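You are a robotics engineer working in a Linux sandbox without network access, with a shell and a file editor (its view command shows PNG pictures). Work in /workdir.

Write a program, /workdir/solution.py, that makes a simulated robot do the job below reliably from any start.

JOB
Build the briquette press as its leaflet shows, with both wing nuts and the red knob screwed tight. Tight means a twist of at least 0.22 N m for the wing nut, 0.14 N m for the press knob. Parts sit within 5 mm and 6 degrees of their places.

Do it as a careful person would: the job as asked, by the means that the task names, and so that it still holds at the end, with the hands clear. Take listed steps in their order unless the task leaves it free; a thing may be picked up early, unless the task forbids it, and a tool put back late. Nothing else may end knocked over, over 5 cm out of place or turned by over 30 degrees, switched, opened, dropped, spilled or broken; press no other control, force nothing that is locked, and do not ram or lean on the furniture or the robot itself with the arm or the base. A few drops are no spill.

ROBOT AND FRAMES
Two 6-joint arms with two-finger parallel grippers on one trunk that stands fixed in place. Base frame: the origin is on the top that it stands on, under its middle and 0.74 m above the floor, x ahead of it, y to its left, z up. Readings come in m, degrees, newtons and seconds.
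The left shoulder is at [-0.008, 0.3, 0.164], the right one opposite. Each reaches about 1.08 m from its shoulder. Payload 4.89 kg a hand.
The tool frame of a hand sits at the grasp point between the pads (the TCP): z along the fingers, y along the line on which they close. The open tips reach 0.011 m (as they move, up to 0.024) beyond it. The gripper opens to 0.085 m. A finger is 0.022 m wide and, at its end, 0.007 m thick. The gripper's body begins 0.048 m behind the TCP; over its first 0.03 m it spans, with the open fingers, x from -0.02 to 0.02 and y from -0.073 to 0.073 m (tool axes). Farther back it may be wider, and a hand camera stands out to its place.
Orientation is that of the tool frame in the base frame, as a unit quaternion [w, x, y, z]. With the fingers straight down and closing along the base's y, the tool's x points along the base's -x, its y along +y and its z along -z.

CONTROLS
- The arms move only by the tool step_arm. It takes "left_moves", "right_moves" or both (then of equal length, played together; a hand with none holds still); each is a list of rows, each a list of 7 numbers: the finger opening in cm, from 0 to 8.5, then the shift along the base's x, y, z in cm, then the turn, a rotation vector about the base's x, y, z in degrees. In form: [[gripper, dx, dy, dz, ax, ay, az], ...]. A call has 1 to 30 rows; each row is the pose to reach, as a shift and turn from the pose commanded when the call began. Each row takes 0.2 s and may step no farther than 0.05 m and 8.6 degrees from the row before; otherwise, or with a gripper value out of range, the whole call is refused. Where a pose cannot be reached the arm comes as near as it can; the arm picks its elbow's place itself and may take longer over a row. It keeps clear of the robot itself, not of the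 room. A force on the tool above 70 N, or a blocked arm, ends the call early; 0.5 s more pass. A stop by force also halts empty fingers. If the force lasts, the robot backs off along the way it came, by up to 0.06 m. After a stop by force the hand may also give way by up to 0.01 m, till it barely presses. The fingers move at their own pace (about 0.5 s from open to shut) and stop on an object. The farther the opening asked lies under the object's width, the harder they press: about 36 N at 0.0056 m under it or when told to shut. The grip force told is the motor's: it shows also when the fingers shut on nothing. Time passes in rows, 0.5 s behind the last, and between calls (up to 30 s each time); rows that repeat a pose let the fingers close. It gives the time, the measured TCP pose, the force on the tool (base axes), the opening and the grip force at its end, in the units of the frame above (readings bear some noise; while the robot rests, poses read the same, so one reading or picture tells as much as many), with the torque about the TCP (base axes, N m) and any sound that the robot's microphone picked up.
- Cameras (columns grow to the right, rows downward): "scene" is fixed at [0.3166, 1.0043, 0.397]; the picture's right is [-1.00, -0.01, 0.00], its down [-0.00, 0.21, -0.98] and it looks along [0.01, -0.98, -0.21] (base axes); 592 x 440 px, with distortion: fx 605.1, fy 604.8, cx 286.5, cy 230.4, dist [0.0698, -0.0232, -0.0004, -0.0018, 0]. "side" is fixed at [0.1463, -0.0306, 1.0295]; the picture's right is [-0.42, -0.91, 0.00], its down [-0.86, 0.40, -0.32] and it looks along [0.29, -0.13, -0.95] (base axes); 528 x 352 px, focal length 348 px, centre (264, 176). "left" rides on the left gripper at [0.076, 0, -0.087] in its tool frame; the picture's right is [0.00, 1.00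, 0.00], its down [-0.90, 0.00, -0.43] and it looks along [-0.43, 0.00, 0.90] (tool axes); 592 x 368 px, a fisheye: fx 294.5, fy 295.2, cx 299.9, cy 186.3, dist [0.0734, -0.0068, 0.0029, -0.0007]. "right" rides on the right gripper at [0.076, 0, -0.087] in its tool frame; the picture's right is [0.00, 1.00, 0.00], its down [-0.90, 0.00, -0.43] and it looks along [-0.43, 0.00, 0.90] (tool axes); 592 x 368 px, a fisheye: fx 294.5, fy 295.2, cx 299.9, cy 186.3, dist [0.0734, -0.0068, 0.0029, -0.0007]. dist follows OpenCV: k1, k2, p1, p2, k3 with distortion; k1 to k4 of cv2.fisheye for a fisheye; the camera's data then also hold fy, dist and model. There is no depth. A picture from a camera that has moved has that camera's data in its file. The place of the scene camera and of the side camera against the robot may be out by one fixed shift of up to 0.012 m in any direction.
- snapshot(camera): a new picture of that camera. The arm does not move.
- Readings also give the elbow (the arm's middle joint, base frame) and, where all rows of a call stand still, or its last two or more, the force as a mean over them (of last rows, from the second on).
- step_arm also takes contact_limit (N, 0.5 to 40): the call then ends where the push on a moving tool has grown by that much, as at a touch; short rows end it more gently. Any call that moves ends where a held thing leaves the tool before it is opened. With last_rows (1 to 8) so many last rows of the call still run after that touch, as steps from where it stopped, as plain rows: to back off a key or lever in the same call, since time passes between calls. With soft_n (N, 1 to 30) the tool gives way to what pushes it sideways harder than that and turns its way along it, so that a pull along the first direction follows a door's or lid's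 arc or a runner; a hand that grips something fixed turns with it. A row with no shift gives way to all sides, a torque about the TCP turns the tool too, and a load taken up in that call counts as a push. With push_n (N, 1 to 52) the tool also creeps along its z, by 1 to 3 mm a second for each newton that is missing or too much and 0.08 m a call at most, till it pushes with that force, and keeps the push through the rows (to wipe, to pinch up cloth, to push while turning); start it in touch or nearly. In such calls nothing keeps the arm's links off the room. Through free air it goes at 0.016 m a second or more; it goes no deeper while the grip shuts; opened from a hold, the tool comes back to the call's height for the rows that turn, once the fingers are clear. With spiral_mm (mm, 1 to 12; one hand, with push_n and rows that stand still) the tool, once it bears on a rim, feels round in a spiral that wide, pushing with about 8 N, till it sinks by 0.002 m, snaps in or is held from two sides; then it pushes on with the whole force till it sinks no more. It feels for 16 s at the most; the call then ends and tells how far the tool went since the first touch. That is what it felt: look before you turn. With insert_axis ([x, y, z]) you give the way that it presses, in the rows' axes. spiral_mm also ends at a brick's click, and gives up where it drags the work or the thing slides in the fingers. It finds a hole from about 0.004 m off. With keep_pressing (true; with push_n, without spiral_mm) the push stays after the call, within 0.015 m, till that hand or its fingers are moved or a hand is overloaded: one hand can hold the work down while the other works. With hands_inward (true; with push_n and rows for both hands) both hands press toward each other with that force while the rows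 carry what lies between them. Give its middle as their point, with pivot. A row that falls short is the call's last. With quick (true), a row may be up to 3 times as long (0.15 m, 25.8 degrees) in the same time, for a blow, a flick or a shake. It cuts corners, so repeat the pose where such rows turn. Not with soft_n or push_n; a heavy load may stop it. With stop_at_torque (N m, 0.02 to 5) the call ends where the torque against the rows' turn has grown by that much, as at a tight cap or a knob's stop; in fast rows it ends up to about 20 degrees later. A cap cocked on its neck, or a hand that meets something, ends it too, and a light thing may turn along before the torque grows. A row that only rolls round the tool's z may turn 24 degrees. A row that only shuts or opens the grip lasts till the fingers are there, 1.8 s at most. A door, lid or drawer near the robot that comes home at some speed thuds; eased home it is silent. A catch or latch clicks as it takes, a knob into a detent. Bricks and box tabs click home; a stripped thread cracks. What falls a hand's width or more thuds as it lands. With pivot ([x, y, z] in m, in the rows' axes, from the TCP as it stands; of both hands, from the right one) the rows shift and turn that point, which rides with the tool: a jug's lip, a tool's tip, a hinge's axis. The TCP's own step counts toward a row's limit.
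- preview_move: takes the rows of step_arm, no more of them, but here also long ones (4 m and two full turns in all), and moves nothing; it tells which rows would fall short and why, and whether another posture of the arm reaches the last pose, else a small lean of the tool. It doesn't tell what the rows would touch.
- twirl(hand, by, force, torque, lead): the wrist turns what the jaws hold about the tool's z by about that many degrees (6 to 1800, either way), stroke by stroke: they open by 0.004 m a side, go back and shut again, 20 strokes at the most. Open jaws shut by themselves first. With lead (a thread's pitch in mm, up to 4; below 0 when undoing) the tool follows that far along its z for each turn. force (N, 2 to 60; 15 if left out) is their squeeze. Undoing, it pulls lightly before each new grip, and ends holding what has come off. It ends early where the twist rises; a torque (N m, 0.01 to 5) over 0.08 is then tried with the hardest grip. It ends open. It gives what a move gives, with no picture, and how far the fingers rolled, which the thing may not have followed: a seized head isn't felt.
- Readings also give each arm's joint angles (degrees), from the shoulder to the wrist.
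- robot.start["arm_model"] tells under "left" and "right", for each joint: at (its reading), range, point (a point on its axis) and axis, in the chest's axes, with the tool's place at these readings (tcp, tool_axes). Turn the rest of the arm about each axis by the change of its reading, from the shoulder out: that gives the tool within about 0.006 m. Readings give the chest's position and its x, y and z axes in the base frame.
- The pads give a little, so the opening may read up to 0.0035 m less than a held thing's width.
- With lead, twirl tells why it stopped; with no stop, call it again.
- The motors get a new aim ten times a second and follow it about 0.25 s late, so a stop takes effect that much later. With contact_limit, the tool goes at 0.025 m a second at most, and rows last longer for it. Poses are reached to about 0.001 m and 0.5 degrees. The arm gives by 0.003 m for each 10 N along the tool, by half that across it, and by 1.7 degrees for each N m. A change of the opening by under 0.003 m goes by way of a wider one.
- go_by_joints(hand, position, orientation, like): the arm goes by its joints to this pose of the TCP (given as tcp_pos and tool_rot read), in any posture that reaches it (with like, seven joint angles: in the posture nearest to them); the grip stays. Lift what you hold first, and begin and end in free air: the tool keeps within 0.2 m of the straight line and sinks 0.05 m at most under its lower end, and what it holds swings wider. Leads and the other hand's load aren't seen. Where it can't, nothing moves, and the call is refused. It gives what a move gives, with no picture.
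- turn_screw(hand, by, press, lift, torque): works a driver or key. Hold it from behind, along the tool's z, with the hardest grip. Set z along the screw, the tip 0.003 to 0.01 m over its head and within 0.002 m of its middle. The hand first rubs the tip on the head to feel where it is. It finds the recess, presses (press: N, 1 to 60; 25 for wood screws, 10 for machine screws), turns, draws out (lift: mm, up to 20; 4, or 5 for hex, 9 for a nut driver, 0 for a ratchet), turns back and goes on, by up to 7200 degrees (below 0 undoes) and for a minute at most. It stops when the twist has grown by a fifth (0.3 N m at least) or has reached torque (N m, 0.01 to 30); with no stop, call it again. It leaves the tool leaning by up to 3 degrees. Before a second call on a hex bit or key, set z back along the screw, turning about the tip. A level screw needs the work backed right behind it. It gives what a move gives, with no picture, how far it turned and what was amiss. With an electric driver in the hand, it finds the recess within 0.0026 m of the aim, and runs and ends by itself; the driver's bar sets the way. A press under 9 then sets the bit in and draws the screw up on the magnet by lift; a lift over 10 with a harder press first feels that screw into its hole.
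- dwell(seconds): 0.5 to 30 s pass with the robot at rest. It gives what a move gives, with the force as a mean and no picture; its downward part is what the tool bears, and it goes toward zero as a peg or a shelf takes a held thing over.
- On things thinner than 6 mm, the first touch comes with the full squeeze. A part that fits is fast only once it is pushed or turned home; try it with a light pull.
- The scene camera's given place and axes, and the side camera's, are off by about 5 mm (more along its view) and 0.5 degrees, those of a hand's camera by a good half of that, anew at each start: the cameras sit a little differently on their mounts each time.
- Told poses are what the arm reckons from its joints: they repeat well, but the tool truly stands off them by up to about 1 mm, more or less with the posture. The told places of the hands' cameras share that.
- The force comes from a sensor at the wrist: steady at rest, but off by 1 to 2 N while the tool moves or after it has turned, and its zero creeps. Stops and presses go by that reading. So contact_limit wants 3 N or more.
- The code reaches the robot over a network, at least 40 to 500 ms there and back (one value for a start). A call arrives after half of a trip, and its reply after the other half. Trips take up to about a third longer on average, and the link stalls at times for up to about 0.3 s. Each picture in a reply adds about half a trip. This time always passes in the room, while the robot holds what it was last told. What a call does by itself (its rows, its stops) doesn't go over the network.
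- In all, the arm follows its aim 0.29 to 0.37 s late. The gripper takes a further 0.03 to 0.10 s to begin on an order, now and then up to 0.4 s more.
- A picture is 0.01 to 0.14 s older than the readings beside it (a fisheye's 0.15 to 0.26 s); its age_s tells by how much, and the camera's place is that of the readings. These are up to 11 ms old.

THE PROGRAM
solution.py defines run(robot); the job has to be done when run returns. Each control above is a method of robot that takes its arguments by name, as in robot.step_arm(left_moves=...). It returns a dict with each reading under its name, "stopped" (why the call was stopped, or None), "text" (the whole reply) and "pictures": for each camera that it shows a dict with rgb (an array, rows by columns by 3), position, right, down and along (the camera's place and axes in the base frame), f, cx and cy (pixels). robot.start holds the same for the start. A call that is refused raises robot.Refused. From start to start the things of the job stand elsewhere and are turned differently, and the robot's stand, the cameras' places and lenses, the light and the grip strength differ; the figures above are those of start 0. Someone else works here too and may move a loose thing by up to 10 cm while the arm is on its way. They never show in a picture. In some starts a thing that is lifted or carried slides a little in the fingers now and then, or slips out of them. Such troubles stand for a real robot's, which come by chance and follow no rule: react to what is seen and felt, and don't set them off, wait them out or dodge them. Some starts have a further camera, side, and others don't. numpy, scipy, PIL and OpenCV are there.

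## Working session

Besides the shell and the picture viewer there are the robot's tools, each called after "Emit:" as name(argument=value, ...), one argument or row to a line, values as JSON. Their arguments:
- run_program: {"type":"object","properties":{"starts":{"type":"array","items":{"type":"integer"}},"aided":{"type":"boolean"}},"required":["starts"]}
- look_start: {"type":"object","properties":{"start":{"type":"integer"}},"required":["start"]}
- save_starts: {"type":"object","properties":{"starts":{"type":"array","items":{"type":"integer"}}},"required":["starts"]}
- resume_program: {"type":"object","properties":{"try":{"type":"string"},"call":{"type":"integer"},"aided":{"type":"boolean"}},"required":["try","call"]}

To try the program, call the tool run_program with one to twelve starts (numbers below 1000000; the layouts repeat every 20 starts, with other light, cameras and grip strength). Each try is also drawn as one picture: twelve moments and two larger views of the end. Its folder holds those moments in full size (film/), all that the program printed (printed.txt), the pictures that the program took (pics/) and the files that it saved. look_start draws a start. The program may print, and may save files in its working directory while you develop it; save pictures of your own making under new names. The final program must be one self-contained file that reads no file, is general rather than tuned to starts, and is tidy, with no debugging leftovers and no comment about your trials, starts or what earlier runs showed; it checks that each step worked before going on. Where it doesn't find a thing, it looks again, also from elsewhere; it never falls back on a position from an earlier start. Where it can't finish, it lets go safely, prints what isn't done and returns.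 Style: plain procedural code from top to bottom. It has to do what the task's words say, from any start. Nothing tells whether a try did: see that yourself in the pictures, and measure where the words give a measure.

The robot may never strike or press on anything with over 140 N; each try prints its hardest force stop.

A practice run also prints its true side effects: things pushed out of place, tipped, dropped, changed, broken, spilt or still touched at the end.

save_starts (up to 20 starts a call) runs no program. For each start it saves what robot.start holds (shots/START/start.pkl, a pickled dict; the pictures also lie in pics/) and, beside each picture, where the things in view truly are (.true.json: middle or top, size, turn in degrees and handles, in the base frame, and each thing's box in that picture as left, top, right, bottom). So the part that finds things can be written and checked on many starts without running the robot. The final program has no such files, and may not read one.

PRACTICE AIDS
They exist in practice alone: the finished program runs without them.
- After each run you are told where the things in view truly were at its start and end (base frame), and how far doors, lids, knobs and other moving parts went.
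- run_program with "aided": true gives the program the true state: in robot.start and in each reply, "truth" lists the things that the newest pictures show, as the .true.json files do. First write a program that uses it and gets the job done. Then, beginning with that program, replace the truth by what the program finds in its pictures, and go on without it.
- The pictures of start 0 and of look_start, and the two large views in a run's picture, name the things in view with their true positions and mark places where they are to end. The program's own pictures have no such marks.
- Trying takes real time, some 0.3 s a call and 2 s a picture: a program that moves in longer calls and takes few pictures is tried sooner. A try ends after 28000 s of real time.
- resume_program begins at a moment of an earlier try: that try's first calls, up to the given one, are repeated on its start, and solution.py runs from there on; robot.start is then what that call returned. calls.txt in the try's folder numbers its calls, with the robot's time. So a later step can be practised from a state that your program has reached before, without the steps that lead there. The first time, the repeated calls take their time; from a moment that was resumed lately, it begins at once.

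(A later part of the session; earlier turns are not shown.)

```bash
cd /workdir && cat src/4_planning.py src/7_job.py
```

```text
# ---------------------------------------------------------------- choosing grips

def grip(width, point, depth, floor=2, spin=0, roll=0, drawback=0):
    """A way to grip a part, in mm: its width there, the gripped point, how far the fingertips reach
    past it, the lowest height on the part that they may reach, and the turn of the closing line
    from y. A grip with a drawback of 6 or more only serves to shift the part on the bench."""
    return {"width": width * MM, "frame": shift(*np.multiply(point, MM)) @ turn(z=spin) @ turn(x=roll),
            "depth": depth * MM, "floor": floor * MM, "drawback": drawback, "firm": drawback < 6}


GRIPS = {
    "pin": [grip(10, (0, 0, 85), 14, 35, spin=90), grip(10, (0, 0, 55), 14, spin=90, drawback=6)],
    "disc": [grip(36, (0, 0, 8), 4.5, spin=90)],
    "pipe": [grip(41, (0, 0, 58), 14, spin=90)],
    "plate": [grip(58, (0, 0, 5), 11, -8)] + [grip(26, (x, 0, 5), 3.5, 0, spin=90, drawback=6) for x in (32, -32)],
    "nut": [grip(18, (0, 0, 8), 5.5, spin=spin, drawback=abs(spin) / 15) for spin in (0, 15, -15)]
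    + [grip(41.5, (0, 0, 19), 8, spin=90 + spin, drawback=6 + abs(spin) / 18) for spin in (0, 18, -18)],
    "plunger": [grip(34, (0, 0, 85), 15, 64, spin=90)] + [grip(34, (0, 0, z), 12, spin=90, drawback=6) for z in (50, 20)],
    "bar": [grip(36, (0, 0, 13), 10)]
    + [grip(8, apply(turn(z=spin), (aside, 0, 28)), 4.5, 23.5, spin, drawback=6 + (spin % 90 > 0) + abs(aside) / 2)
       for spin, aside in product((90, 75, 105, 0), (0, 4, -4))]
    + [grip(width, (x, 0, 11), 9, -99, roll=roll, drawback=12)
       for (width, roll), x in product(((36, 0), (22, 90), (22, -90)), (66, -66))],
    "knob": [grip(42, (0, 0, 24), 14, spin=90), grip(22, (0, 0, 7), 5, spin=90, drawback=6)],
}
COUNTS = {"knob": 1, "plunger": 3, "bar": 1, "disc": 3, "pipe": 3, "nut": 2, "plate": 1, "pin": 3}
REVERSIBLE = ("pin", "disc", "pipe", "plate")
# The twist in N m to which the threaded parts are tightened.
TWISTS = {"nut": 0.38, "knob": 0.24}
PITCH, THREAD_LENGTH = 0.00125, 0.008
PAD_HALF_WIDTH = 0.011
FINGER_SLACK = 0.011
LEAST_ROOM, AMPLE_ROOM = 0.002, 0.01
MOST_LEAN = 66


def alike(kind, pose):
    """The poses in which a part looks the same as in this one."""
    flips = (0, 180) if kind in REVERSIBLE and tilt_of(pose) > 30 else (0,)
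    spins = (0, 180)
    if SHAPES[kind]["round"]:
        spins = np.arange(0, 360, 10) + np.degrees(np.arctan2(pose[2, 1], pose[2, 0]))
    return [pose @ turn(z=spin) @ turn_about(SHAPES[kind]["middle"] * UP, [flip, 0, 0])
            for spin, flip in product(spins, flips)]


def grasp_for(kind, way, lean, poses):
    """The tool's pose on a part for a grip, leaning about the line on which the fingers close, with the
    pads as far on as the surface under the part allows in each of its poses. None where that gives no hold."""
    frame = way["frame"] @ turn(y=lean) @ DOWN
    limits = [(frame, way["floor"])]
    for pose in poses:
        placed = pose @ frame
        if abs(placed[2, 1]) > 0.6 or tilt_of(placed @ DOWN) > MOST_LEAN:
            return None
        ground = apply(pose, SHAPES[kind]["skin"])[:, 2].min()
        limits.append((placed, ground + 1.2 * MM + abs(placed[2, 1]) * (way["width"] / 2 + FINGER_SLACK)))
    across = np.arange(-8, 9) * MM
    past = np.full(len(across), way["depth"])
    for placed, lowest in limits:
        slope, _, upward, height = placed[2]
        if upward < -0.2:
            past = np.minimum(past, (height - lowest + slope * across - PAD_HALF_WIDTH * abs(slope)) / -upward)
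    hold = np.minimum(past, PAD_HALF_WIDTH - abs(across))
    best = (hold - 0.2 * abs(across)).argmax()
    enough = 1.5 * MM if SHAPES[kind]["round"] else -MM
    return frame @ shift(across[best], 0, past[best] - tip_length(way["width"])) if hold[best] > enough else None


def roomiest(hand, options, opening, things):
    """Of options that each have a tool pose and a cost, the cheapest once lack of room is counted."""
    best = None
    for option in sorted(options, key=lambda entry: entry["cost"]):
        if best and option["cost"] >= best["cost"]:
            break
        if any(np.allclose(option["tool"], failed, atol=0.02) for failed in hand["no good"]):
            continue
        room = room_on_way(hand, option["tool"], opening, things)
        cost = option["cost"] + 8 * max(0, 1 - room / AMPLE_ROOM)
        if room > LEAST_ROOM and (not best or cost < best["cost"]):
            best = {**option, "cost": cost}
    return best


def turning_cost(hand, first, second):
    roll = roll_at(hand, second)
    return abs(roll - roll_at(hand, first)) / 150 + abs(roll) / 300


def new_pick(hand, part, tool, width, cost):
    cost += turning_cost(hand, hand["tool"], tool) + 20 * abs(tool[2, 1]) + tilt_of(tool @ DOWN) / 10
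    return {"hand": hand, "part": part, "tool": tool, "width": width, "cost": cost + 2 * hand["parked"]}


def picks(hands, part, things, stance, tilts=(0, MOST_LEAN), firm=False):
    """For each hand, grip and lean that will do to set the part down in this stance with the hand
    between these tilts, the best way to take hold of it, if any."""
    kind, others = part["kind"], without(things, part)
    poses = alike(kind, part["pose"])
    for lean, way in product(range(-180, 180, 10), GRIPS[kind]):
        placed = stance @ way["frame"] @ turn(y=lean)
        if abs(placed[2, 1]) > 0.1 or not tilts[0] <= tilt_of(placed) < tilts[1] or firm > way["firm"]:
            continue
        opening = way["width"] + FINGER_SLACK
        grasps = [(pose, grasp_for(kind, way, lean, [pose, stance])) for pose in poses]
        for hand in hands:
            options = [{**new_pick(hand, part, pose @ grasp, way["width"], way["drawback"]), "grasp": grasp}
                       for pose, grasp in grasps if grasp is not None]
            pick = roomiest(hand, options, opening, others)
            if pick and gap(hand_at(pick["tool"], opening), [part]) > LEAST_ROOM:
                yield pick


def with_placing(pick, goals, things):
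    """The pick, completed by the best of these poses for the part, each given with a cost."""
    hand = pick["hand"]
    options = [{"goal": goal, "tool": goal @ pick["grasp"], "cost": cost} for cost, goal in goals]
    for option in options:
        option["cost"] += (turning_cost(hand, pick["tool"], option["tool"]) + tilt_of(option["tool"] @ DOWN) ** 2 / 600
                           + 10 * norm((option["tool"] - pick["tool"])[:2, 3]))
    placing = roomiest(hand, options, pick["width"] + FINGER_SLACK, without(things, pick["part"]))
    return placing and {**pick, "goal": placing["goal"], "cost": pick["cost"] + placing["cost"]}


def cheapest(plans):
    return min(filter(None, plans), key=lambda plan: plan["cost"], default=None)


def plan_fitting(hands, parts, place, things):
    """The best way to take one of these parts straight to a place on the assembly."""
    kind = parts[0]["kind"]
    goals = [(0, place @ turn(z=spin)) for spin in range(0, 360, 180 if kind in ("plate", "bar") else 10)]
    for tilts in [(0, 5)] if kind in TWISTS else [(0, 5), (5, 35), (35, MOST_LEAN)]:
        plan = cheapest(with_placing(pick, goals, things) for part in parts
                        for pick in picks(hands, part, things, np.eye(4), tilts, firm=True))
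        if plan:
            return plan
    return None


def clearances(part, poses, things):
    """For each pose of the part, how far points on it are from all else, seen from above."""
    points = np.array([apply(pose, part["shape"]["skin"][::5]) for pose in poses])
    others = without(things, part, *of_kind(things, "shelf"))
    nearest = cKDTree(np.vstack([skin_of(thing)[:, :2] for thing in others]))
    return np.min([nearest.query(points[..., :2], distance_upper_bound=0.06)[0], shelf_edge(things) - 0.03 - points[..., 0],
                   distance_to(of_kind(things, "base")[0], points * [1, 1, 0]) - 0.03], axis=0)


def free_places(hands, part, stance, things):
    """Poses, each with a cost, in which the part could rest on bare bench with room around it."""
    poses = [shift(*spot) @ turn(z=yaw) @ stance
             for spot, yaw in product(AREA[48:-40:8, 64:-56:8].reshape(-1, 2), range(0, 360, 30))
             if min(norm(spot - hand["root"][:2]) for hand in hands) > 0.28]
    rooms = clearances(part, poses, things).min(axis=1)
    places = [(100 * max(0, 0.05 - room), pose) for room, pose in zip(rooms, poses) if room > min(0.022, rooms.max() / 2)]
    return sorted(places, key=lambda place: place[0] + 10 * norm((place[1] - part["pose"])[:2, 3]))[:500]


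def can_be_righted(hands, part, pose, stances, things):
    """Whether the part, once in this pose, could be turned into one of these stances."""
    there = {**part, "pose": pose}
    return any(any(picks(hands, there, without(things, part), stance, (35, 45))) for stance in stances)


def plan_shifting(hands, parts, things):
    """The best way to put one of these parts down in a free place: upright, or else so that it can be righted."""
    kind = parts[0]["kind"]
    stances = [resting(kind, *way) for way in STANCES[kind]]
    for index, part in product(range(kind == "pin", len(stances)), parts):
        if index and tilt_of(part["pose"]) < 20:
            continue
        best_first = sorted(picks(hands, part, things, stances[index]), key=lambda pick: pick["cost"])
        places = free_places(hands, part, stances[index], things) if best_first else []
        if index:
            places = list(islice((place for place in places
                                  if can_be_righted(hands, part, place[1], stances[:index], things)), 20))
        plan = cheapest(islice(filter(None, (with_placing(pick, places, things) for pick in best_first)), 4))
        if plan:
            return plan
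    return None


def ways_out(part, things):
    """Free shifts along the bench that give a hemmed-in part more room, the best first."""
    axis, others = part["pose"][:3, 2], without(things, part)
    tightest, ways = min(gap(part, others), 0) - 0.002, []
    for angle in np.degrees(np.arctan2(axis[1], axis[0])) + np.arange(0, 360, 15):
        steps = np.arange(0, 0.125, 0.01)[:, None] * turn(z=angle)[:3, 0]
        poses = [shift(*step) @ part["pose"] for step in steps]
        free = np.cumprod([gap({**part, "pose": pose}, others) > tightest and pose[1, 3] > -0.46 for pose in poses])
        rooms = np.minimum(clearances(part, poses, things), 0.04).mean(axis=1)
        rolls_away = SHAPES[part["kind"]]["round"] and abs(np.cross(axis, steps[1])[2]) > 0.003
        gains = free * (rooms - rooms[0] - 0.05 * norm(steps, axis=1)) * (0.2 if rolls_away else 1)
        ways.append((gains.max(), steps[gains.argmax()]))
    return [way for gain, way in sorted(ways, key=lambda entry: -entry[0]) if gain > 0]


def plan_dragging(hands, part, things):
    """The best way to draw a part towards free bench, with the shut fingertips pressed on top of it."""
    skin = skin_of(part)
    neighbours = cKDTree(skin[:, :2]).query_ball_point(skin[:, :2], 0.012)
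    crests = skin[[point[2] > skin[near, 2].max() - MM for point, near in zip(skin, neighbours)]]
    crests = crests[np.unique((crests[:, :2] / 0.015).round(), axis=0, return_index=True)[1]]
    presses = [turn(z=yaw) @ turn(y=lean) @ shift(-PAD_HALF_WIDTH * np.sign(lean), 0, tip_length(0)) @ DOWN
               for yaw, lean in product(range(0, 360, 30), (0, 20, -20, 40, -40))]
    for way in ways_out(part, things)[:4]:
        swept = [{**thing, "pose": shift(*-share * way) @ thing["pose"]}
                 for thing in without(things, part) for share in np.linspace(0, 1, 4)]
        plans = []
        for hand in hands:
            options = [new_pick(hand, part, shift(*crest) @ press, 0, 100 * norm((crest - middle_of(part))[:2]))
                       for crest, press in product(crests, presses)]
            plans.append(roomiest(hand, options, 0, swept))
        plan = cheapest(plans)
        if plan:
            return {**plan, "grasp": inv(part["pose"]) @ plan["tool"], "goal": shift(*way) @ part["pose"]}
    return None


# ---------------------------------------------------------------- the job

TRIES_PER_PART, IMPASSES_PER_PART = 12, 3


def parts_for(seat, things):
    parts = loose(things, seat["kind"])
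    if not parts:
        raise Impasse("none is in sight")
    return parts


def plan_for(hands, seat, parts, things):
    return plan_fitting(hands, parts, shift(z=STOP_SHORT.get(seat["kind"], 0)) @ place_of(seat, things), things)


def within_reach(planner, things):
    """The first of a planner's plans that the robot says it can follow, with its hand called in."""
    for _ in range(12):
        plan = planner()
        if not plan:
            break
        hand = plan["hand"]
        call_in(hand, things)
        failed = [tool for tool in (plan["tool"], plan["goal"] @ plan["grasp"]) if not in_reach(hand, tool)]
        if not failed:
            return plan
        hand["no good"] += failed
    return None


def lay_out(hands, parts, things):
    """Brings one of these parts a step nearer to standing where there is room to grip it properly."""
    plan = within_reach(lambda: plan_shifting(hands, parts, things) or plan_dragging(hands, parts[0], things), things)
    if not plan:
        raise Impasse("there is no room to grip it")
    hand, part, gripped = plan["hand"], {**plan["part"], "pose": plan["goal"]}, plan["width"] > 0
    stood = tilt_of(plan["part"]["pose"]) < 3
    if not (take_hold(plan, things) if gripped else drag(plan, things)):
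        return
    if gripped:
        lift_clear(hand, things)
        set_down(hand, plan["goal"], things)
    if gripped and stood:
        things.append(part)
    else:
        search(hands[1], things, middle_of(part))


def make_ready(hands, seat, things):
    """One try at laying the part for a seat where it can be gripped when its turn comes; tells whether it lies so."""
    parts = parts_for(seat, things)
    to_come = [new_thing(other["kind"], place_of(other, things))
               for other in open_seats(things) if other["entry"] < seat["entry"]]
    plan = plan_for(hands, seat, parts, things + to_come)
    if plan and tilt_of(plan["tool"] @ DOWN) < 5:
        return True
    lay_out(hands, parts, things)
    return False


def fit_part(hands, seat, things):
    """One try at fitting a part to its seat; tells whether it is in."""
    kind, parts = seat["kind"], parts_for(seat, things)
    there = [part for part in parts
             if norm((part["pose"] - place_of(seat, things))[:3, 3]) < 0.01 and tilt_of(part["pose"]) < 8]
    if there and kind not in TWISTS:
        there[0]["seat"] = seat
        return True
    plan = within_reach(lambda: plan_for(hands, seat, there or parts, things), things)
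    if not plan:
        lay_out(hands, parts, things)
        return False
    hand = plan["hand"]
    if not take_hold(plan, things):
        return False
    if not there:
        lift_clear(hand, things)
        lower_onto(hand, seat, yaw_of(inv(place_of(seat, things)) @ plan["goal"]), things)
    if kind in TWISTS:
        screw_down(hand, kind)
    let_go(hand)
    check_seat(hand, seat, things)
    return True


def free_hand(hand, things):
    """Puts back what the hand still holds, opens it and lifts it clear."""
    if hand["load"] and abs(hand["width"] - hand["load"]["width"]) < 0.005:
        try:
            set_down(hand, hand["load"]["taken from"], things)
        except Mishap as mishap:
            print(f"Trouble putting it back: {mishap}.")
    hand["load"] = None
    if hand["opening"] == 0:
        set_fingers(hand, hand["width"] + FINGER_SLACK)
    clear = backed_off(hand["tool"])
    play(hand, rows_for(hand, poses_through(hand, [clear, raised_to(clear, CRUISING_HEIGHT)], 0.02)))


def at_work(hands):
    return min(hands, key=lambda hand: hand["parked"])


def keep_trying(step, hands, seat, things):
    """Tries a step till it is done, looking round after each mishap; tells whether it got done."""
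    impasses, trouble_at = 0, None
    for _ in range(TRIES_PER_PART):
        try:
            if trouble_at is not None:
                search(hands[1], things, trouble_at)
                trouble_at = None
            if step(hands, seat, things):
                return True
        except Mishap as mishap:
            print(f"Trouble with a {seat['kind']}: {mishap}.")
            trouble_at = at_work(hands)["tool"][:3, 3]
            free_hand(at_work(hands), things)
            impasses += isinstance(mishap, Impasse)
            if impasses == IMPASSES_PER_PART:
                break
    return False


def next_seat(things):
    """An open seat of the step that is due: the farthest from its parts, so that none is carried over another."""
    seats = of_kind(open_seats(things), open_seats(things)[0]["kind"])
    parts = loose(things, seats[0]["kind"])
    return max(seats, key=lambda seat: sum(norm((place_of(seat, things) - part["pose"])[:2, 3]) for part in parts))


def build_press(hands, things):
    while open_seats(things):
        seat = next_seat(things)
        if seat["kind"] == "plate":
            # The press will soon stand in the way of the bar, and the bench now has room for it.
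            keep_trying(make_ready, hands, of_kind(SEATS, "bar")[0], things)
        if not keep_trying(fit_part, hands, seat, things):
            return


def run(robot):
    hands, things = new_hands(robot), []
    try:
        things += survey(hands)
        build_press(hands, things)
        travel(at_work(hands), parking_way(at_work(hands))[0], things)
    except Mishap as mishap:
        print(f"Stopped: {mishap}.")
    if open_seats(things):
        print("Not fitted:", ", ".join(seat["kind"] for seat in open_seats(things)))
    else:
        print("The press is built, with both wing nuts and the knob tight.")
```

```bash
cd /workdir && cat src/5_moving.py
```

```text
# ---------------------------------------------------------------- moving

WIDE_OPEN = 0.085
CRUISING_HEIGHT = 0.245
# How far each arm swings aside while the other works.
PARKING_SWING = {"left": 40, "right": -150}


class Mishap(Exception):
    """A step did not work out; the text tells what was seen or felt."""


class Impasse(Mishap):
    """A step could not even be begun."""


def note(hand, reply):
    side = hand["side"]
    w, x, y, z = reply[f"{side}_tool_rot"]
    hand["tool"] = shift(*reply[f"{side}_tcp_pos"])
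    hand["tool"][:3, :3] = Rotation.from_quat([x, y, z, w]).as_matrix()
    hand["width"] = np.clip(reply[f"{side}_width"], 0, WIDE_OPEN)
    hand["twist"] = reply[f"{side}_wrist_torque"][2]


def new_hands(robot):
    """The left and the right hand, each knowing the trunk and the other arm's parking place."""
    hands = []
    for side in ("left", "right"):
        model = robot.start["arm_model"][side]
        joints = np.add(model["point"], robot.start["chest position"])
        hands.append({"robot": robot, "side": side, "root": joints[0], "offset": (joints[5] - joints[0]) @ model["axis"][1],
                      "opening": WIDE_OPEN, "mount": np.eye(4), "load": None, "parked": False, "no good": []})
    for hand, other in (hands, hands[::-1]):
        arm = posture(other, parking_way(other)[-1])
        hand.update(other=other, body=np.vstack([TRUNK, arm["near"], arm["far"]]))
        note(hand, robot.start)
    return hands


def parking_way(hand):
    """Poses from high before the arm's root round to its parking place."""
    ahead = shift(*hand["root"] + [0.48, 0, 0.26]) @ DOWN
    swing = PARKING_SWING[hand["side"]]
    return [turn_about(hand["root"], angle * UP) @ ahead for angle in np.linspace(0, swing, 1 + abs(swing) // 20)]


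def rows_for(hand, poses):
    return [[100 * hand["opening"], *100 * (pose[:3, 3] - hand["tool"][:3, 3]), *turn_between(hand["tool"], pose)]
            for pose in poses]


def play(hand, rows, **options):
    """Runs rows of step_arm and tells why they were stopped, if they were."""
    try:
        reply = hand["robot"].step_arm(**{f"{hand['side']}_moves": np.array(rows).tolist()}, **options)
    except hand["robot"].Refused as refusal:
        raise Mishap(f"a move was refused ({refusal})") from None
    note(hand, reply)
    if hand["load"] and hand["opening"] == 0 and hand["width"] < hand["load"]["width"] - 0.005:
        raise Mishap("it left the fingers")
    return reply["stopped"]


def poses_through(hand, corners, stride, swing=8.0):
    starts = [hand["tool"], *corners]
    return [pose for start, end in zip(starts, corners) for pose in glide(hand, start, end, stride, swing)]


def in_reach(hand, tool):
    """Whether the arm can follow the way to this tool pose, coming down from above."""
    poses = poses_through(hand, [raised_to(hand["tool"], 0.2), raised_to(tool, 0.2), tool], 0.2, 30)
    reply = hand["robot"].preview_move(**{f"{hand['side']}_moves": np.array(rows_for(hand, poses)).tolist()})
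    return "every row is in reach" in reply


def move(hand, *corners, stride=0.04):
    """Goes through the corners by straight lines and comes to rest at the last."""
    poses = poses_through(hand, corners, stride) + [corners[-1]]
    while poses:
        turned = [norm(turn_between(hand["tool"], pose)) for pose in poses[:30]]
        count = next((index for index, angle in enumerate(turned) if index and angle > 170), 30)
        stopped = play(hand, rows_for(hand, poses[:count]))
        if stopped:
            raise Mishap(stopped)
        poses = poses[count:]
    if not np.allclose(hand["tool"][:3, 3], corners[-1][:3, 3], atol=0.008):
        hand["no good"].append(corners[-1])
        raise Mishap("the arm fell short")


def travel(hand, goal, things):
    """Goes to a tool pose: low and slowly with a load, and else high over everything."""
    if hand["load"]:
        move(hand, *route(hand, goal, things), stride=0.03)
    else:
        move(hand, raised_to(hand["tool"], CRUISING_HEIGHT), raised_to(goal, CRUISING_HEIGHT), goal, stride=0.045)


def park(hand, things):
    if not hand["parked"]:
        travel(hand, parking_way(hand)[0], things)
        move(hand, *parking_way(hand)[1:], stride=0.045)
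        hand["parked"] = True


def call_in(hand, things):
    """Makes this hand the one that works."""
    park(hand["other"], things)
    if hand["parked"]:
        move(hand, *parking_way(hand)[::-1], stride=0.045)
        hand["parked"] = False


def feel_down(hand, *corners, force=7):
    """Lowers the tool gently through the corners and tells how far above the last it came to a halt."""
    poses = poses_through(hand, corners, 0.0049)
    while poses and not play(hand, rows_for(hand, poses[:30]), contact_limit=force):
        poses = poses[30:]
    return hand["tool"][2, 3] - corners[-1][2, 3]


def set_fingers(hand, opening):
    hand["opening"] = min(opening, WIDE_OPEN)
    play(hand, rows_for(hand, [hand["tool"]]))


def look(hand):
    picture = hand["robot"].snapshot(camera=hand["side"])["pictures"][hand["side"]]
    return make_view(picture, hand["mount"], hand_at(hand["tool"], hand["width"]))


# ---------------------------------------------------------------- looking round

# Where the hand looks over the bench from: x, y, z, yaw and tilt.
OUTLOOKS = [(0.38, -0.3, 0.25, -70, 10), (0.38, -0.34, 0.25, 0, 20), (0.46, -0.36, 0.25, 10, 0),
            (0.38, -0.34, 0.25, 85, 10), (0.38, -0.13, 0.26, 125, 10), (0.36, 0.04, 0.25, 75, 10),
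            (0.3, 0.06, 0.25, 10, 15), (0.46, 0.09, 0.25, -10, 0), (0.38, 0.05, 0.25, -70, 10),
            (0.42, -0.13, 0.27, 0, 0)]


def look_from(hand, outlooks, things):
    hand["opening"] = WIDE_OPEN
    views = []
    for x, y, z, yaw, tilt in outlooks:
        travel(hand, shift(x, y, z) @ turn(z=yaw) @ turn(y=tilt) @ DOWN, things)
        views.append(look(hand))
    return views


def outlooks_over(hand, point, rolls=(-120, 0, 120)):
    """Outlooks on a point from all round, one for each roll of the wrist."""
    root, outlooks = hand["root"][:2], []
    for roll in rolls:
        yaw = roll - roll_at(hand, shift(*point) @ DOWN)
        offset = np.clip((point - 0.04 * turn(z=yaw)[:3, 0])[:2], (0.2, -0.48), (0.5, 0.2)) - root
        x, y = root + offset * max(1, 0.33 / norm(offset))
        outlooks.append((x, y, 0.25, roll - roll_at(hand, shift(x, y) @ DOWN), 0))
    return outlooks


def assembly(things):
    """The base and what has been fitted to it."""
    return of_kind(things, "base") + [thing for thing in things if thing["seat"]]


def open_seats(things):
    return without(SEATS, *[thing["seat"] for thing in things])


def place_of(seat, things):
    return assembly(things)[0]["pose"] @ seat["pose"]


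def loose(things, kind):
    return [thing for thing in of_kind(things, kind) if not thing["seat"]]


def missing(things):
    """How many parts of each kind are not known to be anywhere."""
    counts = {kind: count - len(of_kind(things, kind)) for kind, count in COUNTS.items()}
    return {kind: count for kind, count in counts.items() if count}


def find_pins(views, things):
    """Finds the rack, and the missing pins that stand in it."""
    racks = of_kind(things, "rack")
    things[:] = without(things, *racks)
    if not any(pin_down(rack, views, things) and likeness(rack, views, things) > SURE for rack in racks):
        racks = find("rack", 1, views, things) or racks
    things += racks
    for rack, slot in product(racks, SLOTS):
        pin = new_thing("pin", rack["pose"] @ shift(slot * MM, 0, 0.005))
        if "pin" in missing(things) and not overlaps(pin, of_kind(things, "pin")) and pin_down(pin, views, things):
            things.append(pin)


def find_standing(views, things):
    """Adds the parts that are missing from the things and stand on the bench or their holders."""
    for kind, count in missing(things).items():
        if kind == "pin":
            find_pins(views, things)
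        else:
            things += find(kind, count, views, things, (0.012, 0) if kind == "plate" else (0,))


def survey(hands):
    """Finds the things on the bench, and how each hand's camera sits on its mount."""
    left, right = hands
    left_views, views = look_from(left, OUTLOOKS[:4:-1], []), []
    call_in(right, [])
    for higher in (0, 0.04):
        views += look_from(right, np.add(OUTLOOKS, [0, 0, higher, 300 * higher, 0]), [])
        landmarks = [[new_thing(kind, pose)] for kind, height in (("base", 0), ("plate", 0.012))
                     for pose in islice(candidates(kind, views, height, []), 1)]
        for view in views:
            view.update(camera=view["told"], levels={})
        fit(landmarks, views, [], reaches=(9, 7, 5, 3, 2, 1.5), camera_play=CAMERA_PLAY)
        things = [thing for thing, in landmarks if likeness(thing, views, []) > LIKELY] + find_shelf(views)
        things += [new_thing("rest", shift(z=-0.012) @ plate["pose"]) for plate in of_kind(things, "plate")]
        find_standing(views, things)
        if of_kind(things, "base") and of_kind(things, "shelf") and not missing(things):
            break
    for kind in ("base", "shelf"):
        if not of_kind(things, kind):
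            raise Impasse(f"the {kind} is not in sight")
    marks = [thing for thing in things if thing["shape"]["colour"]]
    fit([[mark] for mark in marks], views, things, reaches=(3, 2, 1.5), camera_play=CAMERA_PLAY)
    fit([[dict(mark) for mark in marks]], left_views, [], reaches=(9, 7, 5, 3, 2, 1.5), camera_play=CAMERA_PLAY)
    for hand, view in zip(hands, (left_views[0], views[0])):
        hand["mount"] = inv(view["told"]) @ view["camera"]
    return things + [find_clutter(views, things)]


def follow_base(views, things):
    """Brings the assembly to where the views show it; tells whether it is there or else hidden."""
    group = assembly(things)
    base, before = group[0], group[0]["pose"]
    in_view = [thing for thing in [base] + of_kind(group, "plate") if times_seen(thing, views, things) > 0.2]
    if not in_view:
        return True
    fit([group], views, things, reaches=(5, 3, 2))
    if any(likeness(thing, views, things) > LIKELY for thing in in_view):
        return True
    mark = in_view[-1]
    for pose in islice(candidates(mark["kind"], views, mark["pose"][2, 3], things), 2):
        if pose[:3, 0] @ mark["pose"][:3, 0] < 0:
            pose = pose @ turn(z=180)
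        move_all(group, pose @ inv(mark["pose"]))
        move_all(group, best_slide(mark, views, things))
        fit([group], views, things)
        if likeness(mark, views, things) > LIKELY:
            return True
    move_all(group, before @ inv(base["pose"]))
    return False


def follow_swaying(views, things):
    """Corrects the fitted parts that have play in their seats."""
    for thing in assembly(things):
        if thing["kind"] in ("pin", "plunger", "bar"):
            fit([[thing]], views, things, STANDING if thing["kind"] == "bar" else SWAYING, reaches=(6, 4, 3, 2))


def find_in_seat(seat, views, things, heights=(0,)):
    """The part that shows at one of these heights over a seat, as a list."""
    kind, place, found = seat["kind"], place_of(seat, things), []
    for height, spin in product(heights, range(0, 180, 20) if kind == "nut" else [0]):
        part = new_thing(kind, shift(z=height) @ place @ turn(z=spin))
        fit([[part]], views, things, SWAYING if kind in ("pin", "plunger") else STANDING, (6, 4, 3, 2))
        if norm((part["pose"] - place)[:2, 3]) < 0.005 and likeness(part, views, things) > LIKELY:
            found.append(part)
    return sorted(found, key=lambda part: -likeness(part, views, things, enough_colour=1))[:1]


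def forget_moved(views, things):
    """Forgets the loose parts that ought to show in the views and do not."""
    for kind in COUNTS:
        for part in loose(things, kind):
            close = [view for view in views if norm(middle_of(part) - view["camera"][:3, 3]) < 0.42]
            if times_seen(part, close, things) > 0.8 and likeness(part, close, things) < UNLIKELY:
                things[:] = without(things, part)


def take_stock(views, things):
    """Corrects the loose parts that the views show, forgets those that are gone and seeks them anew.
    Gives those that turn up elsewhere than in the rack or a seat."""
    follow_base(views, things)
    follow_swaying(views, things)
    for kind in COUNTS:
        for part in loose(things, kind):
            if times_seen(part, views, things) > 0.8 and not pin_down(part, views, things):
                things[:] = without(things, part)
    if "pin" in missing(things):
        find_pins(views, things)
    for seat in of_kind(open_seats(things), open_seats(things)[0]["kind"]):
        if seat["kind"] in missing(things):
            heights = np.linspace(0, THREAD_LENGTH, 4 if seat["kind"] in TWISTS else 1)
            things += [part for part in find_in_seat(seat, views, things, heights)
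                       if not overlaps(part, loose(things, seat["kind"]))]
    known = list(things)
    for kind, count in missing(things).items():
        for _ in range(count):
            things += find_fallen(kind, views, things)
    return without(things, *known)


def search(hand, things, point):
    """Looks round a point and then, while any part is missing, over the whole bench.
    A part that turns up counts as found once a closer look finds it too."""
    call_in(hand, things)
    views = []
    for outlooks in (outlooks_over(hand, point), OUTLOOKS):
        views += look_from(hand, outlooks, things)
        for part in take_stock(views, things):
            things[:] = without(things, part)
            closer = look_from(hand, outlooks_over(hand, middle_of(part), (140, 50, -50, -140)), things)
            things += find_fallen(part["kind"], closer, things)
        if not missing(things):
            return
```

```bash
cd /workdir && cat src/6_handling.py; cat tail.py inject.py build.sh
```

```text
# ---------------------------------------------------------------- handling parts

# In the jaws a part can slide along the pads and swing between them: play in the tool's axes.
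IN_JAWS = np.array([0.001, 0.0003, 0.001, 0, 0.5, 0])
# How far above its seat the hand stops lowering a part: a disc is let go before the pin meets the palm.
STOP_SHORT = {"disc": 0.009, "nut": THREAD_LENGTH, "knob": THREAD_LENGTH}


def hover_over(tool, part):
    """The pose above a grasp from which the part is looked at."""
    fingertips = skin_of(hand_at(backed_off(tool), 0.04))[:, 2].min()
    return shift(z=max(skin_of(part)[:, 2].max() + 0.03, 0.09, fingertips) - fingertips) @ backed_off(tool)


def reach_for(plan, opening, things):
    """Looks at the part once more and comes up to it; gives the tool's pose at the part, if there is still room."""
    hand, part = plan["hand"], plan["part"]
    on_part, hand["opening"] = inv(part["pose"]) @ plan["tool"], opening
    travel(hand, hover_over(plan["tool"], part), things)
    view, count = look(hand), len(things)
    if not pin_down(part, [view], things):
        things[:] = without(things, part)
    forget_moved([view], things)
    if len(things) < count:
        raise Mishap("a part is not where it was seen before")
    tool = part["pose"] @ on_part
    if room_on_way(hand, tool, opening, without(things, part)) < 0:
        return None
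    move(hand, raised_to(backed_off(tool), hand["tool"][2, 3] - 0.01))
    return tool


def take_hold(plan, things):
    """Grips the part; tells whether the plan still held good."""
    hand, part = plan["hand"], plan["part"]
    tool = reach_for(plan, plan["width"] + FINGER_SLACK, things)
    if tool is None:
        return False
    things[:] = without(things, part)
    if feel_down(hand, backed_off(tool), tool, force=5) > 0.003:
        hand["no good"].append(tool)
        raise Mishap("the fingers met something on the way down")
    sunk = (inv(tool) @ hand["tool"])[:3, 3]
    set_fingers(hand, 0)
    if abs(hand["width"] - plan["width"]) > 0.004:
        raise Mishap("the fingers did not close on it")
    hand["load"] = {"part": part, "grasp": plan["grasp"] @ shift(sunk[0], 0, sunk[2]), "knocks": 0,
                    "width": hand["width"], "taken from": tool @ inv(plan["grasp"])}
    return True


def drag(plan, things):
    """Draws the part along the bench under the fingertips; tells whether the plan still held good."""
    hand, part = plan["hand"], plan["part"]
    way = plan["goal"] @ inv(part["pose"])
    tool = reach_for(plan, 0, things)
    if tool is None:
        return False
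    things[:] = without(things, part)
    if feel_down(hand, backed_off(tool), tool, shift(z=-0.006) @ tool, force=4) > 0.014:
        hand["no good"].append(tool)
        raise Mishap("the fingers met something on the way down")
    play(hand, rows_for(hand, poses_through(hand, [way @ hand["tool"]], 0.005)), push_n=5)
    move(hand, backed_off(hand["tool"]), stride=0.01)
    return True


def lift_clear(hand, things):
    """Draws the held part out from under the shelf or out of its rack."""
    part, tool = hand["load"]["part"], hand["tool"]
    skin = np.vstack([skin_of(part), skin_of(hand_at(tool, hand["width"]))])
    beneath = skin[skin[:, 2] < 0.06, 0].max(initial=0) + 0.008 - shelf_edge(things)
    if beneath > 0 and skin_of(part)[:, 2].max() < 0.048:
        move(hand, shift(z=0.004) @ tool, shift(-beneath, 0, 0.004) @ tool, stride=0.008)
    if part["kind"] == "pin":
        move(hand, shift(z=0.045) @ hand["tool"], stride=0.015)


def doubt_of(part, motions):
    """How unlikely each motion of a held part is: it slides up or down more readily than aside."""
    skin = skin_of(part)[::7]
    moved = skin @ motions[:, :3, :3].transpose(0, 2, 1) + motions[:, None, :3, 3] - skin
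    return (np.interp(abs(moved[..., 2]).mean(axis=1), [0, 0.0015, SLIDE], [0, 0.07, 0.12])
            + np.interp(norm(moved[..., :2], axis=2).mean(axis=1), [0, 0.0015, 0.0025, SLIDE], [0, 0.05, 0.2, 0.25]))


def check_load(hand, view, things):
    """Sees how the held part sits in the fingers, mostly by its ends and rims, which show a slide."""
    load = hand["load"]
    part = load["part"]
    part["pose"] = hand["tool"] @ inv(load["grasp"])
    rated = []
    for drop in np.linspace(0, SLIDE - 0.006, 3):
        lower = {**part, "pose": shift(z=-drop) @ part["pose"]}
        motions = slides(lower, 0.009, 7, hand["tool"] @ turn(x=90))
        doubts = doubt_of(part, motions @ shift(z=-drop)) / (1 + load["knocks"] / 2)
        for index in {doubts.argmin(), (edge_shares(lower, [view], things, motions, 0.3) - doubts).argmax()}:
            guess = {**part, "pose": motions[index] @ lower["pose"]}
            fit([[guess]], [view], things, IN_JAWS, axes=hand["tool"])
            rated.append((edge_share(guess, [view], things, 0.3) - doubts[index], guess["pose"]))
    part["pose"] = max(rated, key=lambda entry: entry[0])[1]
    load["grasp"] = inv(part["pose"]) @ hand["tool"]


def let_go(hand):
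    """Opens the fingers and draws them clear of the part."""
    load, hand["load"] = hand["load"], None
    load["part"]["pose"] = hand["tool"] @ inv(load["grasp"])
    set_fingers(hand, max(hand["opening"], hand["width"] + FINGER_SLACK))
    move(hand, backed_off(hand["tool"], 0.039), hover_over(hand["tool"], load["part"]), stride=0.02)


def set_down(hand, goal, things):
    """Puts the held part down in a pose."""
    load = hand["load"]
    travel(hand, shift(z=SLIDE + 0.03 * (load["part"]["kind"] == "pin")) @ goal @ load["grasp"], things)
    check_load(hand, look(hand), things)
    move(hand, raised_to(goal @ load["grasp"], hand["tool"][2, 3] - 0.005), stride=0.01)
    if feel_down(hand, shift(z=-0.003) @ goal @ load["grasp"], force=4) > 0.012:
        raise Mishap("it met something on the way down")
    let_go(hand)


def line_up(hand, seat, spin, things):
    """Carries the held part over its seat; gives the pose in which it will meet the assembly."""
    load = hand["load"]
    for aside in (0.075, 0) if seat["kind"] in ("plate", "bar") else (0,):
        above = raised_to(place_of(seat, things) @ turn(z=spin), seat["entry"] + SLIDE + 2 * MM)
        travel(hand, above @ shift(y=-aside * np.sign(above[0, 1])) @ load["grasp"], things)
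        view = look(hand)
        check_load(hand, view, things)
        if not follow_base([view], things + [load["part"]]):
            raise Mishap("the base is not where it was seen before")
        follow_swaying([view], things + [load["part"]])
    entry = raised_to(place_of(seat, things) @ turn(z=spin), seat["entry"])
    tips = [top_of(peg)[:2] for peg in of_kind(assembly(things), seat["onto"])
            if norm(top_of(peg) - entry[:3, 3]) < load["part"]["shape"]["skin"][:, 0].max()]
    if tips:
        entry[:2, 3] = np.mean(tips, axis=0)
    return entry


def lower_onto(hand, seat, spin, things):
    """Lowers the held part onto its seat; where it sticks, lifts it and feels for the way in."""
    load = hand["load"]
    near_enough = min(0.009, (seat["entry"] - seat["pose"][2, 3]) / 3 + MM)
    for attempt in range(5):
        entry = line_up(hand, seat, spin, things)
        home = shift(z=STOP_SHORT.get(seat["kind"], 0)) @ place_of(seat, things) @ turn(z=spin)
        if seat["kind"] == "knob":
            home[:2, 3] = entry[:2, 3]
        entry, home = entry @ load["grasp"], home @ load["grasp"]
        if norm((entry - hand["tool"])[:2, 3]) > 0.012 or norm(turn_between(hand["tool"], entry)) > 5:
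            continue
        move(hand, shift(z=0.007) @ entry, stride=0.01)
        deepest = shift(z=0 if seat["kind"] == "disc" else -0.004) @ home
        on_pegs = [shift(z=-0.003) @ entry, raised_to(deepest, entry[2, 3] - 0.004)] if seat["onto"] else []
        feel_down(hand, *on_pegs, deepest)
        if hand["tool"][2, 3] - home[2, 3] > near_enough and attempt and seat["kind"] not in TWISTS:
            play(hand, rows_for(hand, [hand["tool"]] * 2), push_n=8, spiral_mm=4, insert_axis=[0, 0, -1])
            feel_down(hand, shift(z=deepest[2, 3] - hand["tool"][2, 3]) @ hand["tool"])
        if start_thread(hand) if seat["kind"] in TWISTS else hand["tool"][2, 3] - home[2, 3] < near_enough:
            return
        move(hand, raised_to(hand["tool"], entry[2, 3] + 0.016), stride=0.01)
        load["knocks"] += 1
    raise Mishap("it does not go down onto its seat")


def check_seat(hand, seat, things):
    """Makes sure that the part shows in its seat, from where the hand is or else from above."""
    for outlooks in (None, outlooks_over(hand, hand["tool"][:3, 3])):
        views = look_from(hand, outlooks, things) if outlooks else [look(hand)]
        follow_base(views, things + [new_thing(seat["kind"], place_of(seat, things))])
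        for part in find_in_seat(seat, views, things):
            things.append({**part, "seat": seat})
            follow_swaying(views, things)
            return
    raise Mishap("it does not show in its seat")


# ---------------------------------------------------------------- screwing

CLEAR_OF_WINGS = 0.053


def roll_rows(hand, angle, sink=0.0, stride=22.5):
    """Rows that turn the hand about the vertical while it sinks."""
    count = int(np.ceil(abs(angle) / stride))
    return [[100 * hand["opening"], 0, 0, -100 * sink * share, 0, 0, angle * share]
            for share in np.arange(1, count + 1) / count]


def start_thread(hand):
    """Turns the held part onto its stud; tells whether the stud then holds it against a light tug."""
    play(hand, roll_rows(hand, -np.clip(roll_at(hand, hand["tool"]) + 110, 5, 270)), push_n=5)
    caught_at = hand["tool"]
    tug = [caught_at @ shift(0, step * MM, -0.4 * step * MM) for step in range(1, 9)]
    caught = play(hand, rows_for(hand, tug), contact_limit=4)
    move(hand, caught_at)
    return bool(caught)


def regrip(hand, back):
    """Lets go, turns back by this angle and grips again; gives how far the free wrist's twist changed."""
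    set_fingers(hand, CLEAR_OF_WINGS)
    before = hand["twist"]
    if back:
        play(hand, roll_rows(hand, back))
    change = abs(hand["twist"] - before)
    set_fingers(hand, 0)
    return change


def tighten(hand, twist):
    """Turns on in small steps while the part resists; tells whether the twist rose as far as asked."""
    regrip(hand, 180 if roll_at(hand, hand["tool"]) < -30 else 0)
    zero, felt = hand["twist"], [0]
    while len(felt) < (30 if felt[-1] > 0.13 else 8):
        play(hand, 2 * roll_rows(hand, -3))
        felt.append(hand["twist"] - zero)
        if min(felt[-2:]) >= twist:
            return True
    return False


def screw_down(hand, kind):
    """Runs the held part down its stud by half turns and tightens it."""
    first_height = hand["tool"][2, 3]
    for stroke in range(1, 24):
        drag = regrip(hand, 180) if roll_at(hand, hand["tool"]) < -15 else 0.3
        sink = hand["tool"][2, 3] - first_height + min(stroke * PITCH / 2, THREAD_LENGTH - PITCH)
        rows = roll_rows(hand, -110 - roll_at(hand, hand["tool"]), sink, stride=18 if stroke < 10 else 10)
        if play(hand, rows, stop_at_torque=drag + 0.12) and tighten(hand, TWISTS[kind]):
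            return
    raise Mishap("it turns without getting tight")


import pickle as _pk, time as _tm, traceback as _tb
np.set_printoptions(suppress=True, precision=1, linewidth=200)
_D = {"things": [], "pending": [], "n": 0, "log": [], "t": 0, "truth": [], "hand": None, "calls": []}
_NAME={'base':'press base','pin':'core pin','disc':'ejector disc','pipe':'press pipe','plate':'guide plate','nut':'wing nut','plunger':'hollow plunger','bar':'press bar'}
def _p(*a): _D.setdefault("f", open("log.txt", "w") if "f" not in _D else None); print("[%d %.0f]" % (_D["n"], _D["t"]), *a, file=_D["f"], flush=True)
def _flush():
    h = _D["hand"]
    for n, v, rgb, meta in _D["pending"]:
        T = list(_D["things"]) + ([h["load"]["part"]] if h["load"] else [])
        _D["log"].append(dict(meta, n=n, things=[(t["kind"], t["pose"], next((i + 1 for i, s in enumerate(SEATS) if s is t["seat"]), 0)) for t in T if t["kind"] != "clutter"], load=bool(h["load"])))
    _D["pending"] = []
class _Robot:
    def __init__(s, r): s.r = r; s.start = r.start; s.Refused = r.Refused
    def __getattr__(s, k):
        def f(**kw):
            _flush()
            if _D["t"] > _D.get("limit", 2400) or _D["n"] > _D.get("calls_limit", 1100): raise RuntimeError("dev limit")
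            try: r = getattr(s.r, k)(**kw)
            except s.Refused as e: _D["n"] += 1; _p("REFUSED", k, e); raise
            _D["n"] += 1; _D["t"] = r.get("clock", _D["t"]); _D["truth"] = r.get("truth", _D["truth"]); _D["last"] = r
            _D["calls"].append((_D["n"], k, kw, {a: b for a, b in r.items() if a not in ("pictures", "text")}))
            odd = {a[-5:]: str(b).split(";")[0] for a, b in r.items() if ("reach" in a and "every" not in a) or "short" in a or a == "heard"}
            if odd or (r["stopped"] and "as much as was asked" not in r["stopped"]): _p("   !", k, (r["stopped"] or "").split(";")[0][:110], odd)
            return r
        return f
def _wrap(name, after=None, before=None):
    g = globals()[name]
    def f(*a, **k):
        b = before(*a, **k) if before else None
        r = g(*a, **k)
        try:
            if after: after(r, b, *a, **k)
        except Exception as e: _p('hook failed', name, repr(e))
        return r
    globals()[name] = f
def _d(A): return np.r_[A[:3, 3] * 1000, turn_between(np.eye(4), A)]
def _tr(t):
    c = [x for x in _D["truth"] if x["name"] == _NAME.get(t["kind"])]
    if not c: return ""
    x = min(c, key=lambda x: norm(np.array(x["centre"]) - middle_of(t)))
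    return "truth-est %s tilt %s" % ((np.array(x["centre"]) - middle_of(t)) * 1000, x.get("tilt"))
def _look(v, b, hand):
    pic = _D["last"]["pictures"][hand["side"]]
    _D["hand"] = hand; _D["pending"].append((_D["n"], v, None, dict(pic={k: x for k, x in pic.items() if k != "rgb"}, tool=hand["tool"], width=hand["width"], mount=hand["mount"], truth=_D["truth"], grasp=hand["load"] and hand["load"]["grasp"])))
_wrap("look", _look)
_wrap("build_press", None, lambda hand, T: _D.__setitem__("things", T))
def _sv(T, b, hand): _p("survey", len(T), _d(hand[0]["mount"]), _d(hand[1]["mount"]), [t["kind"] for t in T] if len(T) != 22 else "")
_wrap("survey", _sv)
_wrap("take_hold", lambda r, b, plan, T: _p("picked", r, "w %.1f" % (plan["hand"]["width"] * 1000)))
_wrap("reach_for", None, lambda plan, o, T: _p("PICK", plan["hand"]["side"][0], plan["part"]["kind"], (middle_of(plan["part"]) * 1000).round(), "tilt %.0f lean %.0f cost %.1f w %.0f" % (tilt_of(plan["part"]["pose"]), tilt_of(plan["tool"] @ DOWN), plan["cost"], plan["width"] * 1000), "->", (middle_of({**plan["part"], "pose": plan["goal"]}) * 1000).round(), "%.0f/%.0f" % (tilt_of(plan["goal"]), tilt_of(plan["goal"] @ plan["grasp"] @ DOWN))))
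_wrap("find_fallen", lambda r, b, kind, V, T: _p("  fallen", kind, len(V), "cpu %.0f" % (_tm.process_time() - b), *[x for t in r for x in ((middle_of(t) * 1000).round(), "tilt %.0f e %.0f lk %.2f" % (tilt_of(t["pose"]), t["evidence"], likeness(t, V, T)), _tr(t))]), lambda *a: _tm.process_time())
_wrap("pin_down", lambda r, b, t, V, T: len(V) == 1 and _p("  seen %.2f" % likeness(t, V, T), _d(inv(b) @ t["pose"]), _tr(t)), lambda t, V, T: t["pose"])
_wrap("check_load", lambda r, b, hand, v, T: _p("  in hand %.2f" % likeness(hand["load"]["part"], [v], T), _d(shift(*-inv(b)[:3, 3]) @ inv(hand["load"]["grasp"]) @ b @ shift(*inv(b)[:3, 3])), _tr(hand["load"]["part"])), lambda hand, v, T: hand["load"]["grasp"])
_wrap("follow_base", lambda r, b, V, T: _p("  base", r, "%.2f" % likeness(assembly(T)[0], V, T), _d(inv(b) @ assembly(T)[0]["pose"])[[0, 1, 5]]), lambda V, T: assembly(T)[0]["pose"])
_wrap("feel_down", lambda r, b, hand, *a, **k: _p("  down %.1f" % (r * 1000), "stop" if _D["last"]["stopped"] else "", _D["last"][hand["side"] + "_force"]))
_wrap("find_in_seat", lambda r, b, seat, V, T, *a: _p("  seated", len(V), *([("%.2f" % likeness(r[0], V, T)), _d(inv(place_of(seat, T)) @ r[0]["pose"]), _tr(r[0])] if r else ["NO %.2f" % _D["lk"]])))
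_wrap("forget_moved", lambda r, b, V, T: len(b) > len(T) and _p("  MOVED", [(t["kind"], middle_of(t) * 1000) for t in without(b, *T)]), lambda V, T: list(T))
_print = print
def print(*a, **k):
    _print(*a, **k)
    if "file" not in k: _p("SAY", *a)
_wrap("likeness", lambda r, *a, **k: _D.__setitem__("lk", r))
_wrap("tighten", lambda r, b, hand, *a: _p("  tighten", r, [c[3][hand["side"] + "_wrist_torque"][2] for c in _D["calls"][b:]], "z %.1f" % (hand["tool"][2, 3] * 1000)), lambda *a: len(_D["calls"]))
_wrap("start_thread", lambda r, b, hand: _p("  thread", r, "%.1f" % ((hand["tool"][2, 3] - b) * 1000)), lambda hand: hand["tool"][2, 3])
_run = run
def run(robot):
    try: _run(_Robot(robot))
    except Exception: print(_tb.format_exc()[-400:])
    finally:
        _flush(); _pk.dump((_D["log"], _D["calls"]), open("log.pkl", "wb")); print("t", _D["t"], "calls", _D["n"], "cpu %.0f" % _tm.process_time())
_play = play
_D["dropped"] = []; _D["limit"] = 3000; _D["calls_limit"] = 1500
def play(hand, rows, **options):
    if "rng" not in _D: _D["rng"] = np.random.default_rng(int(hand["robot"].start["pictures"]["left"]["rgb"].sum()))
    load = hand["load"]
    if load and not options and len(rows) > 7 and "tossed" not in load and abs(rows[-1][3]) + abs(rows[-1][2]) > 2:
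        load["tossed"] = True; kind = load["part"]["kind"]; key = (kind, len(open_seats(_D["things"])))
        if key not in _D["dropped"]:
            _D["dropped"].append(key)
            if _D["rng"].random() < _CHANCE.get(kind, 0):
                k = int(_D["rng"].integers(1, 6) if kind == "pin" else _D["rng"].integers(5, 12)); rows = [list(r) for r in (rows + [rows[-1]] * 9)[:k + 3]]
                for r in rows[k:]: r[0] = min(8.5, 100 * hand["width"] + 1)
                rows += [[0] + rows[-1][1:]] * 3
                _p("INJECT", kind, "row", k, (hand["tool"][:3, 3] * 1000 + np.array(rows[k][1:4]) * 10))
    return _play(hand, rows, **options)
_CHANCE = {"pin": .4, "disc": .2, "pipe": .3, "plate": .6, "nut": .4, "plunger": .4, "bar": .5, "knob": .9}
#!/bin/sh
cd /workdir; cat src/[1-8]_*.py > solution.py; [ "$1" = final ] || cat tail.py $1 >> solution.py; python -c "import ast;ast.parse(open('solution.py').read())"
```

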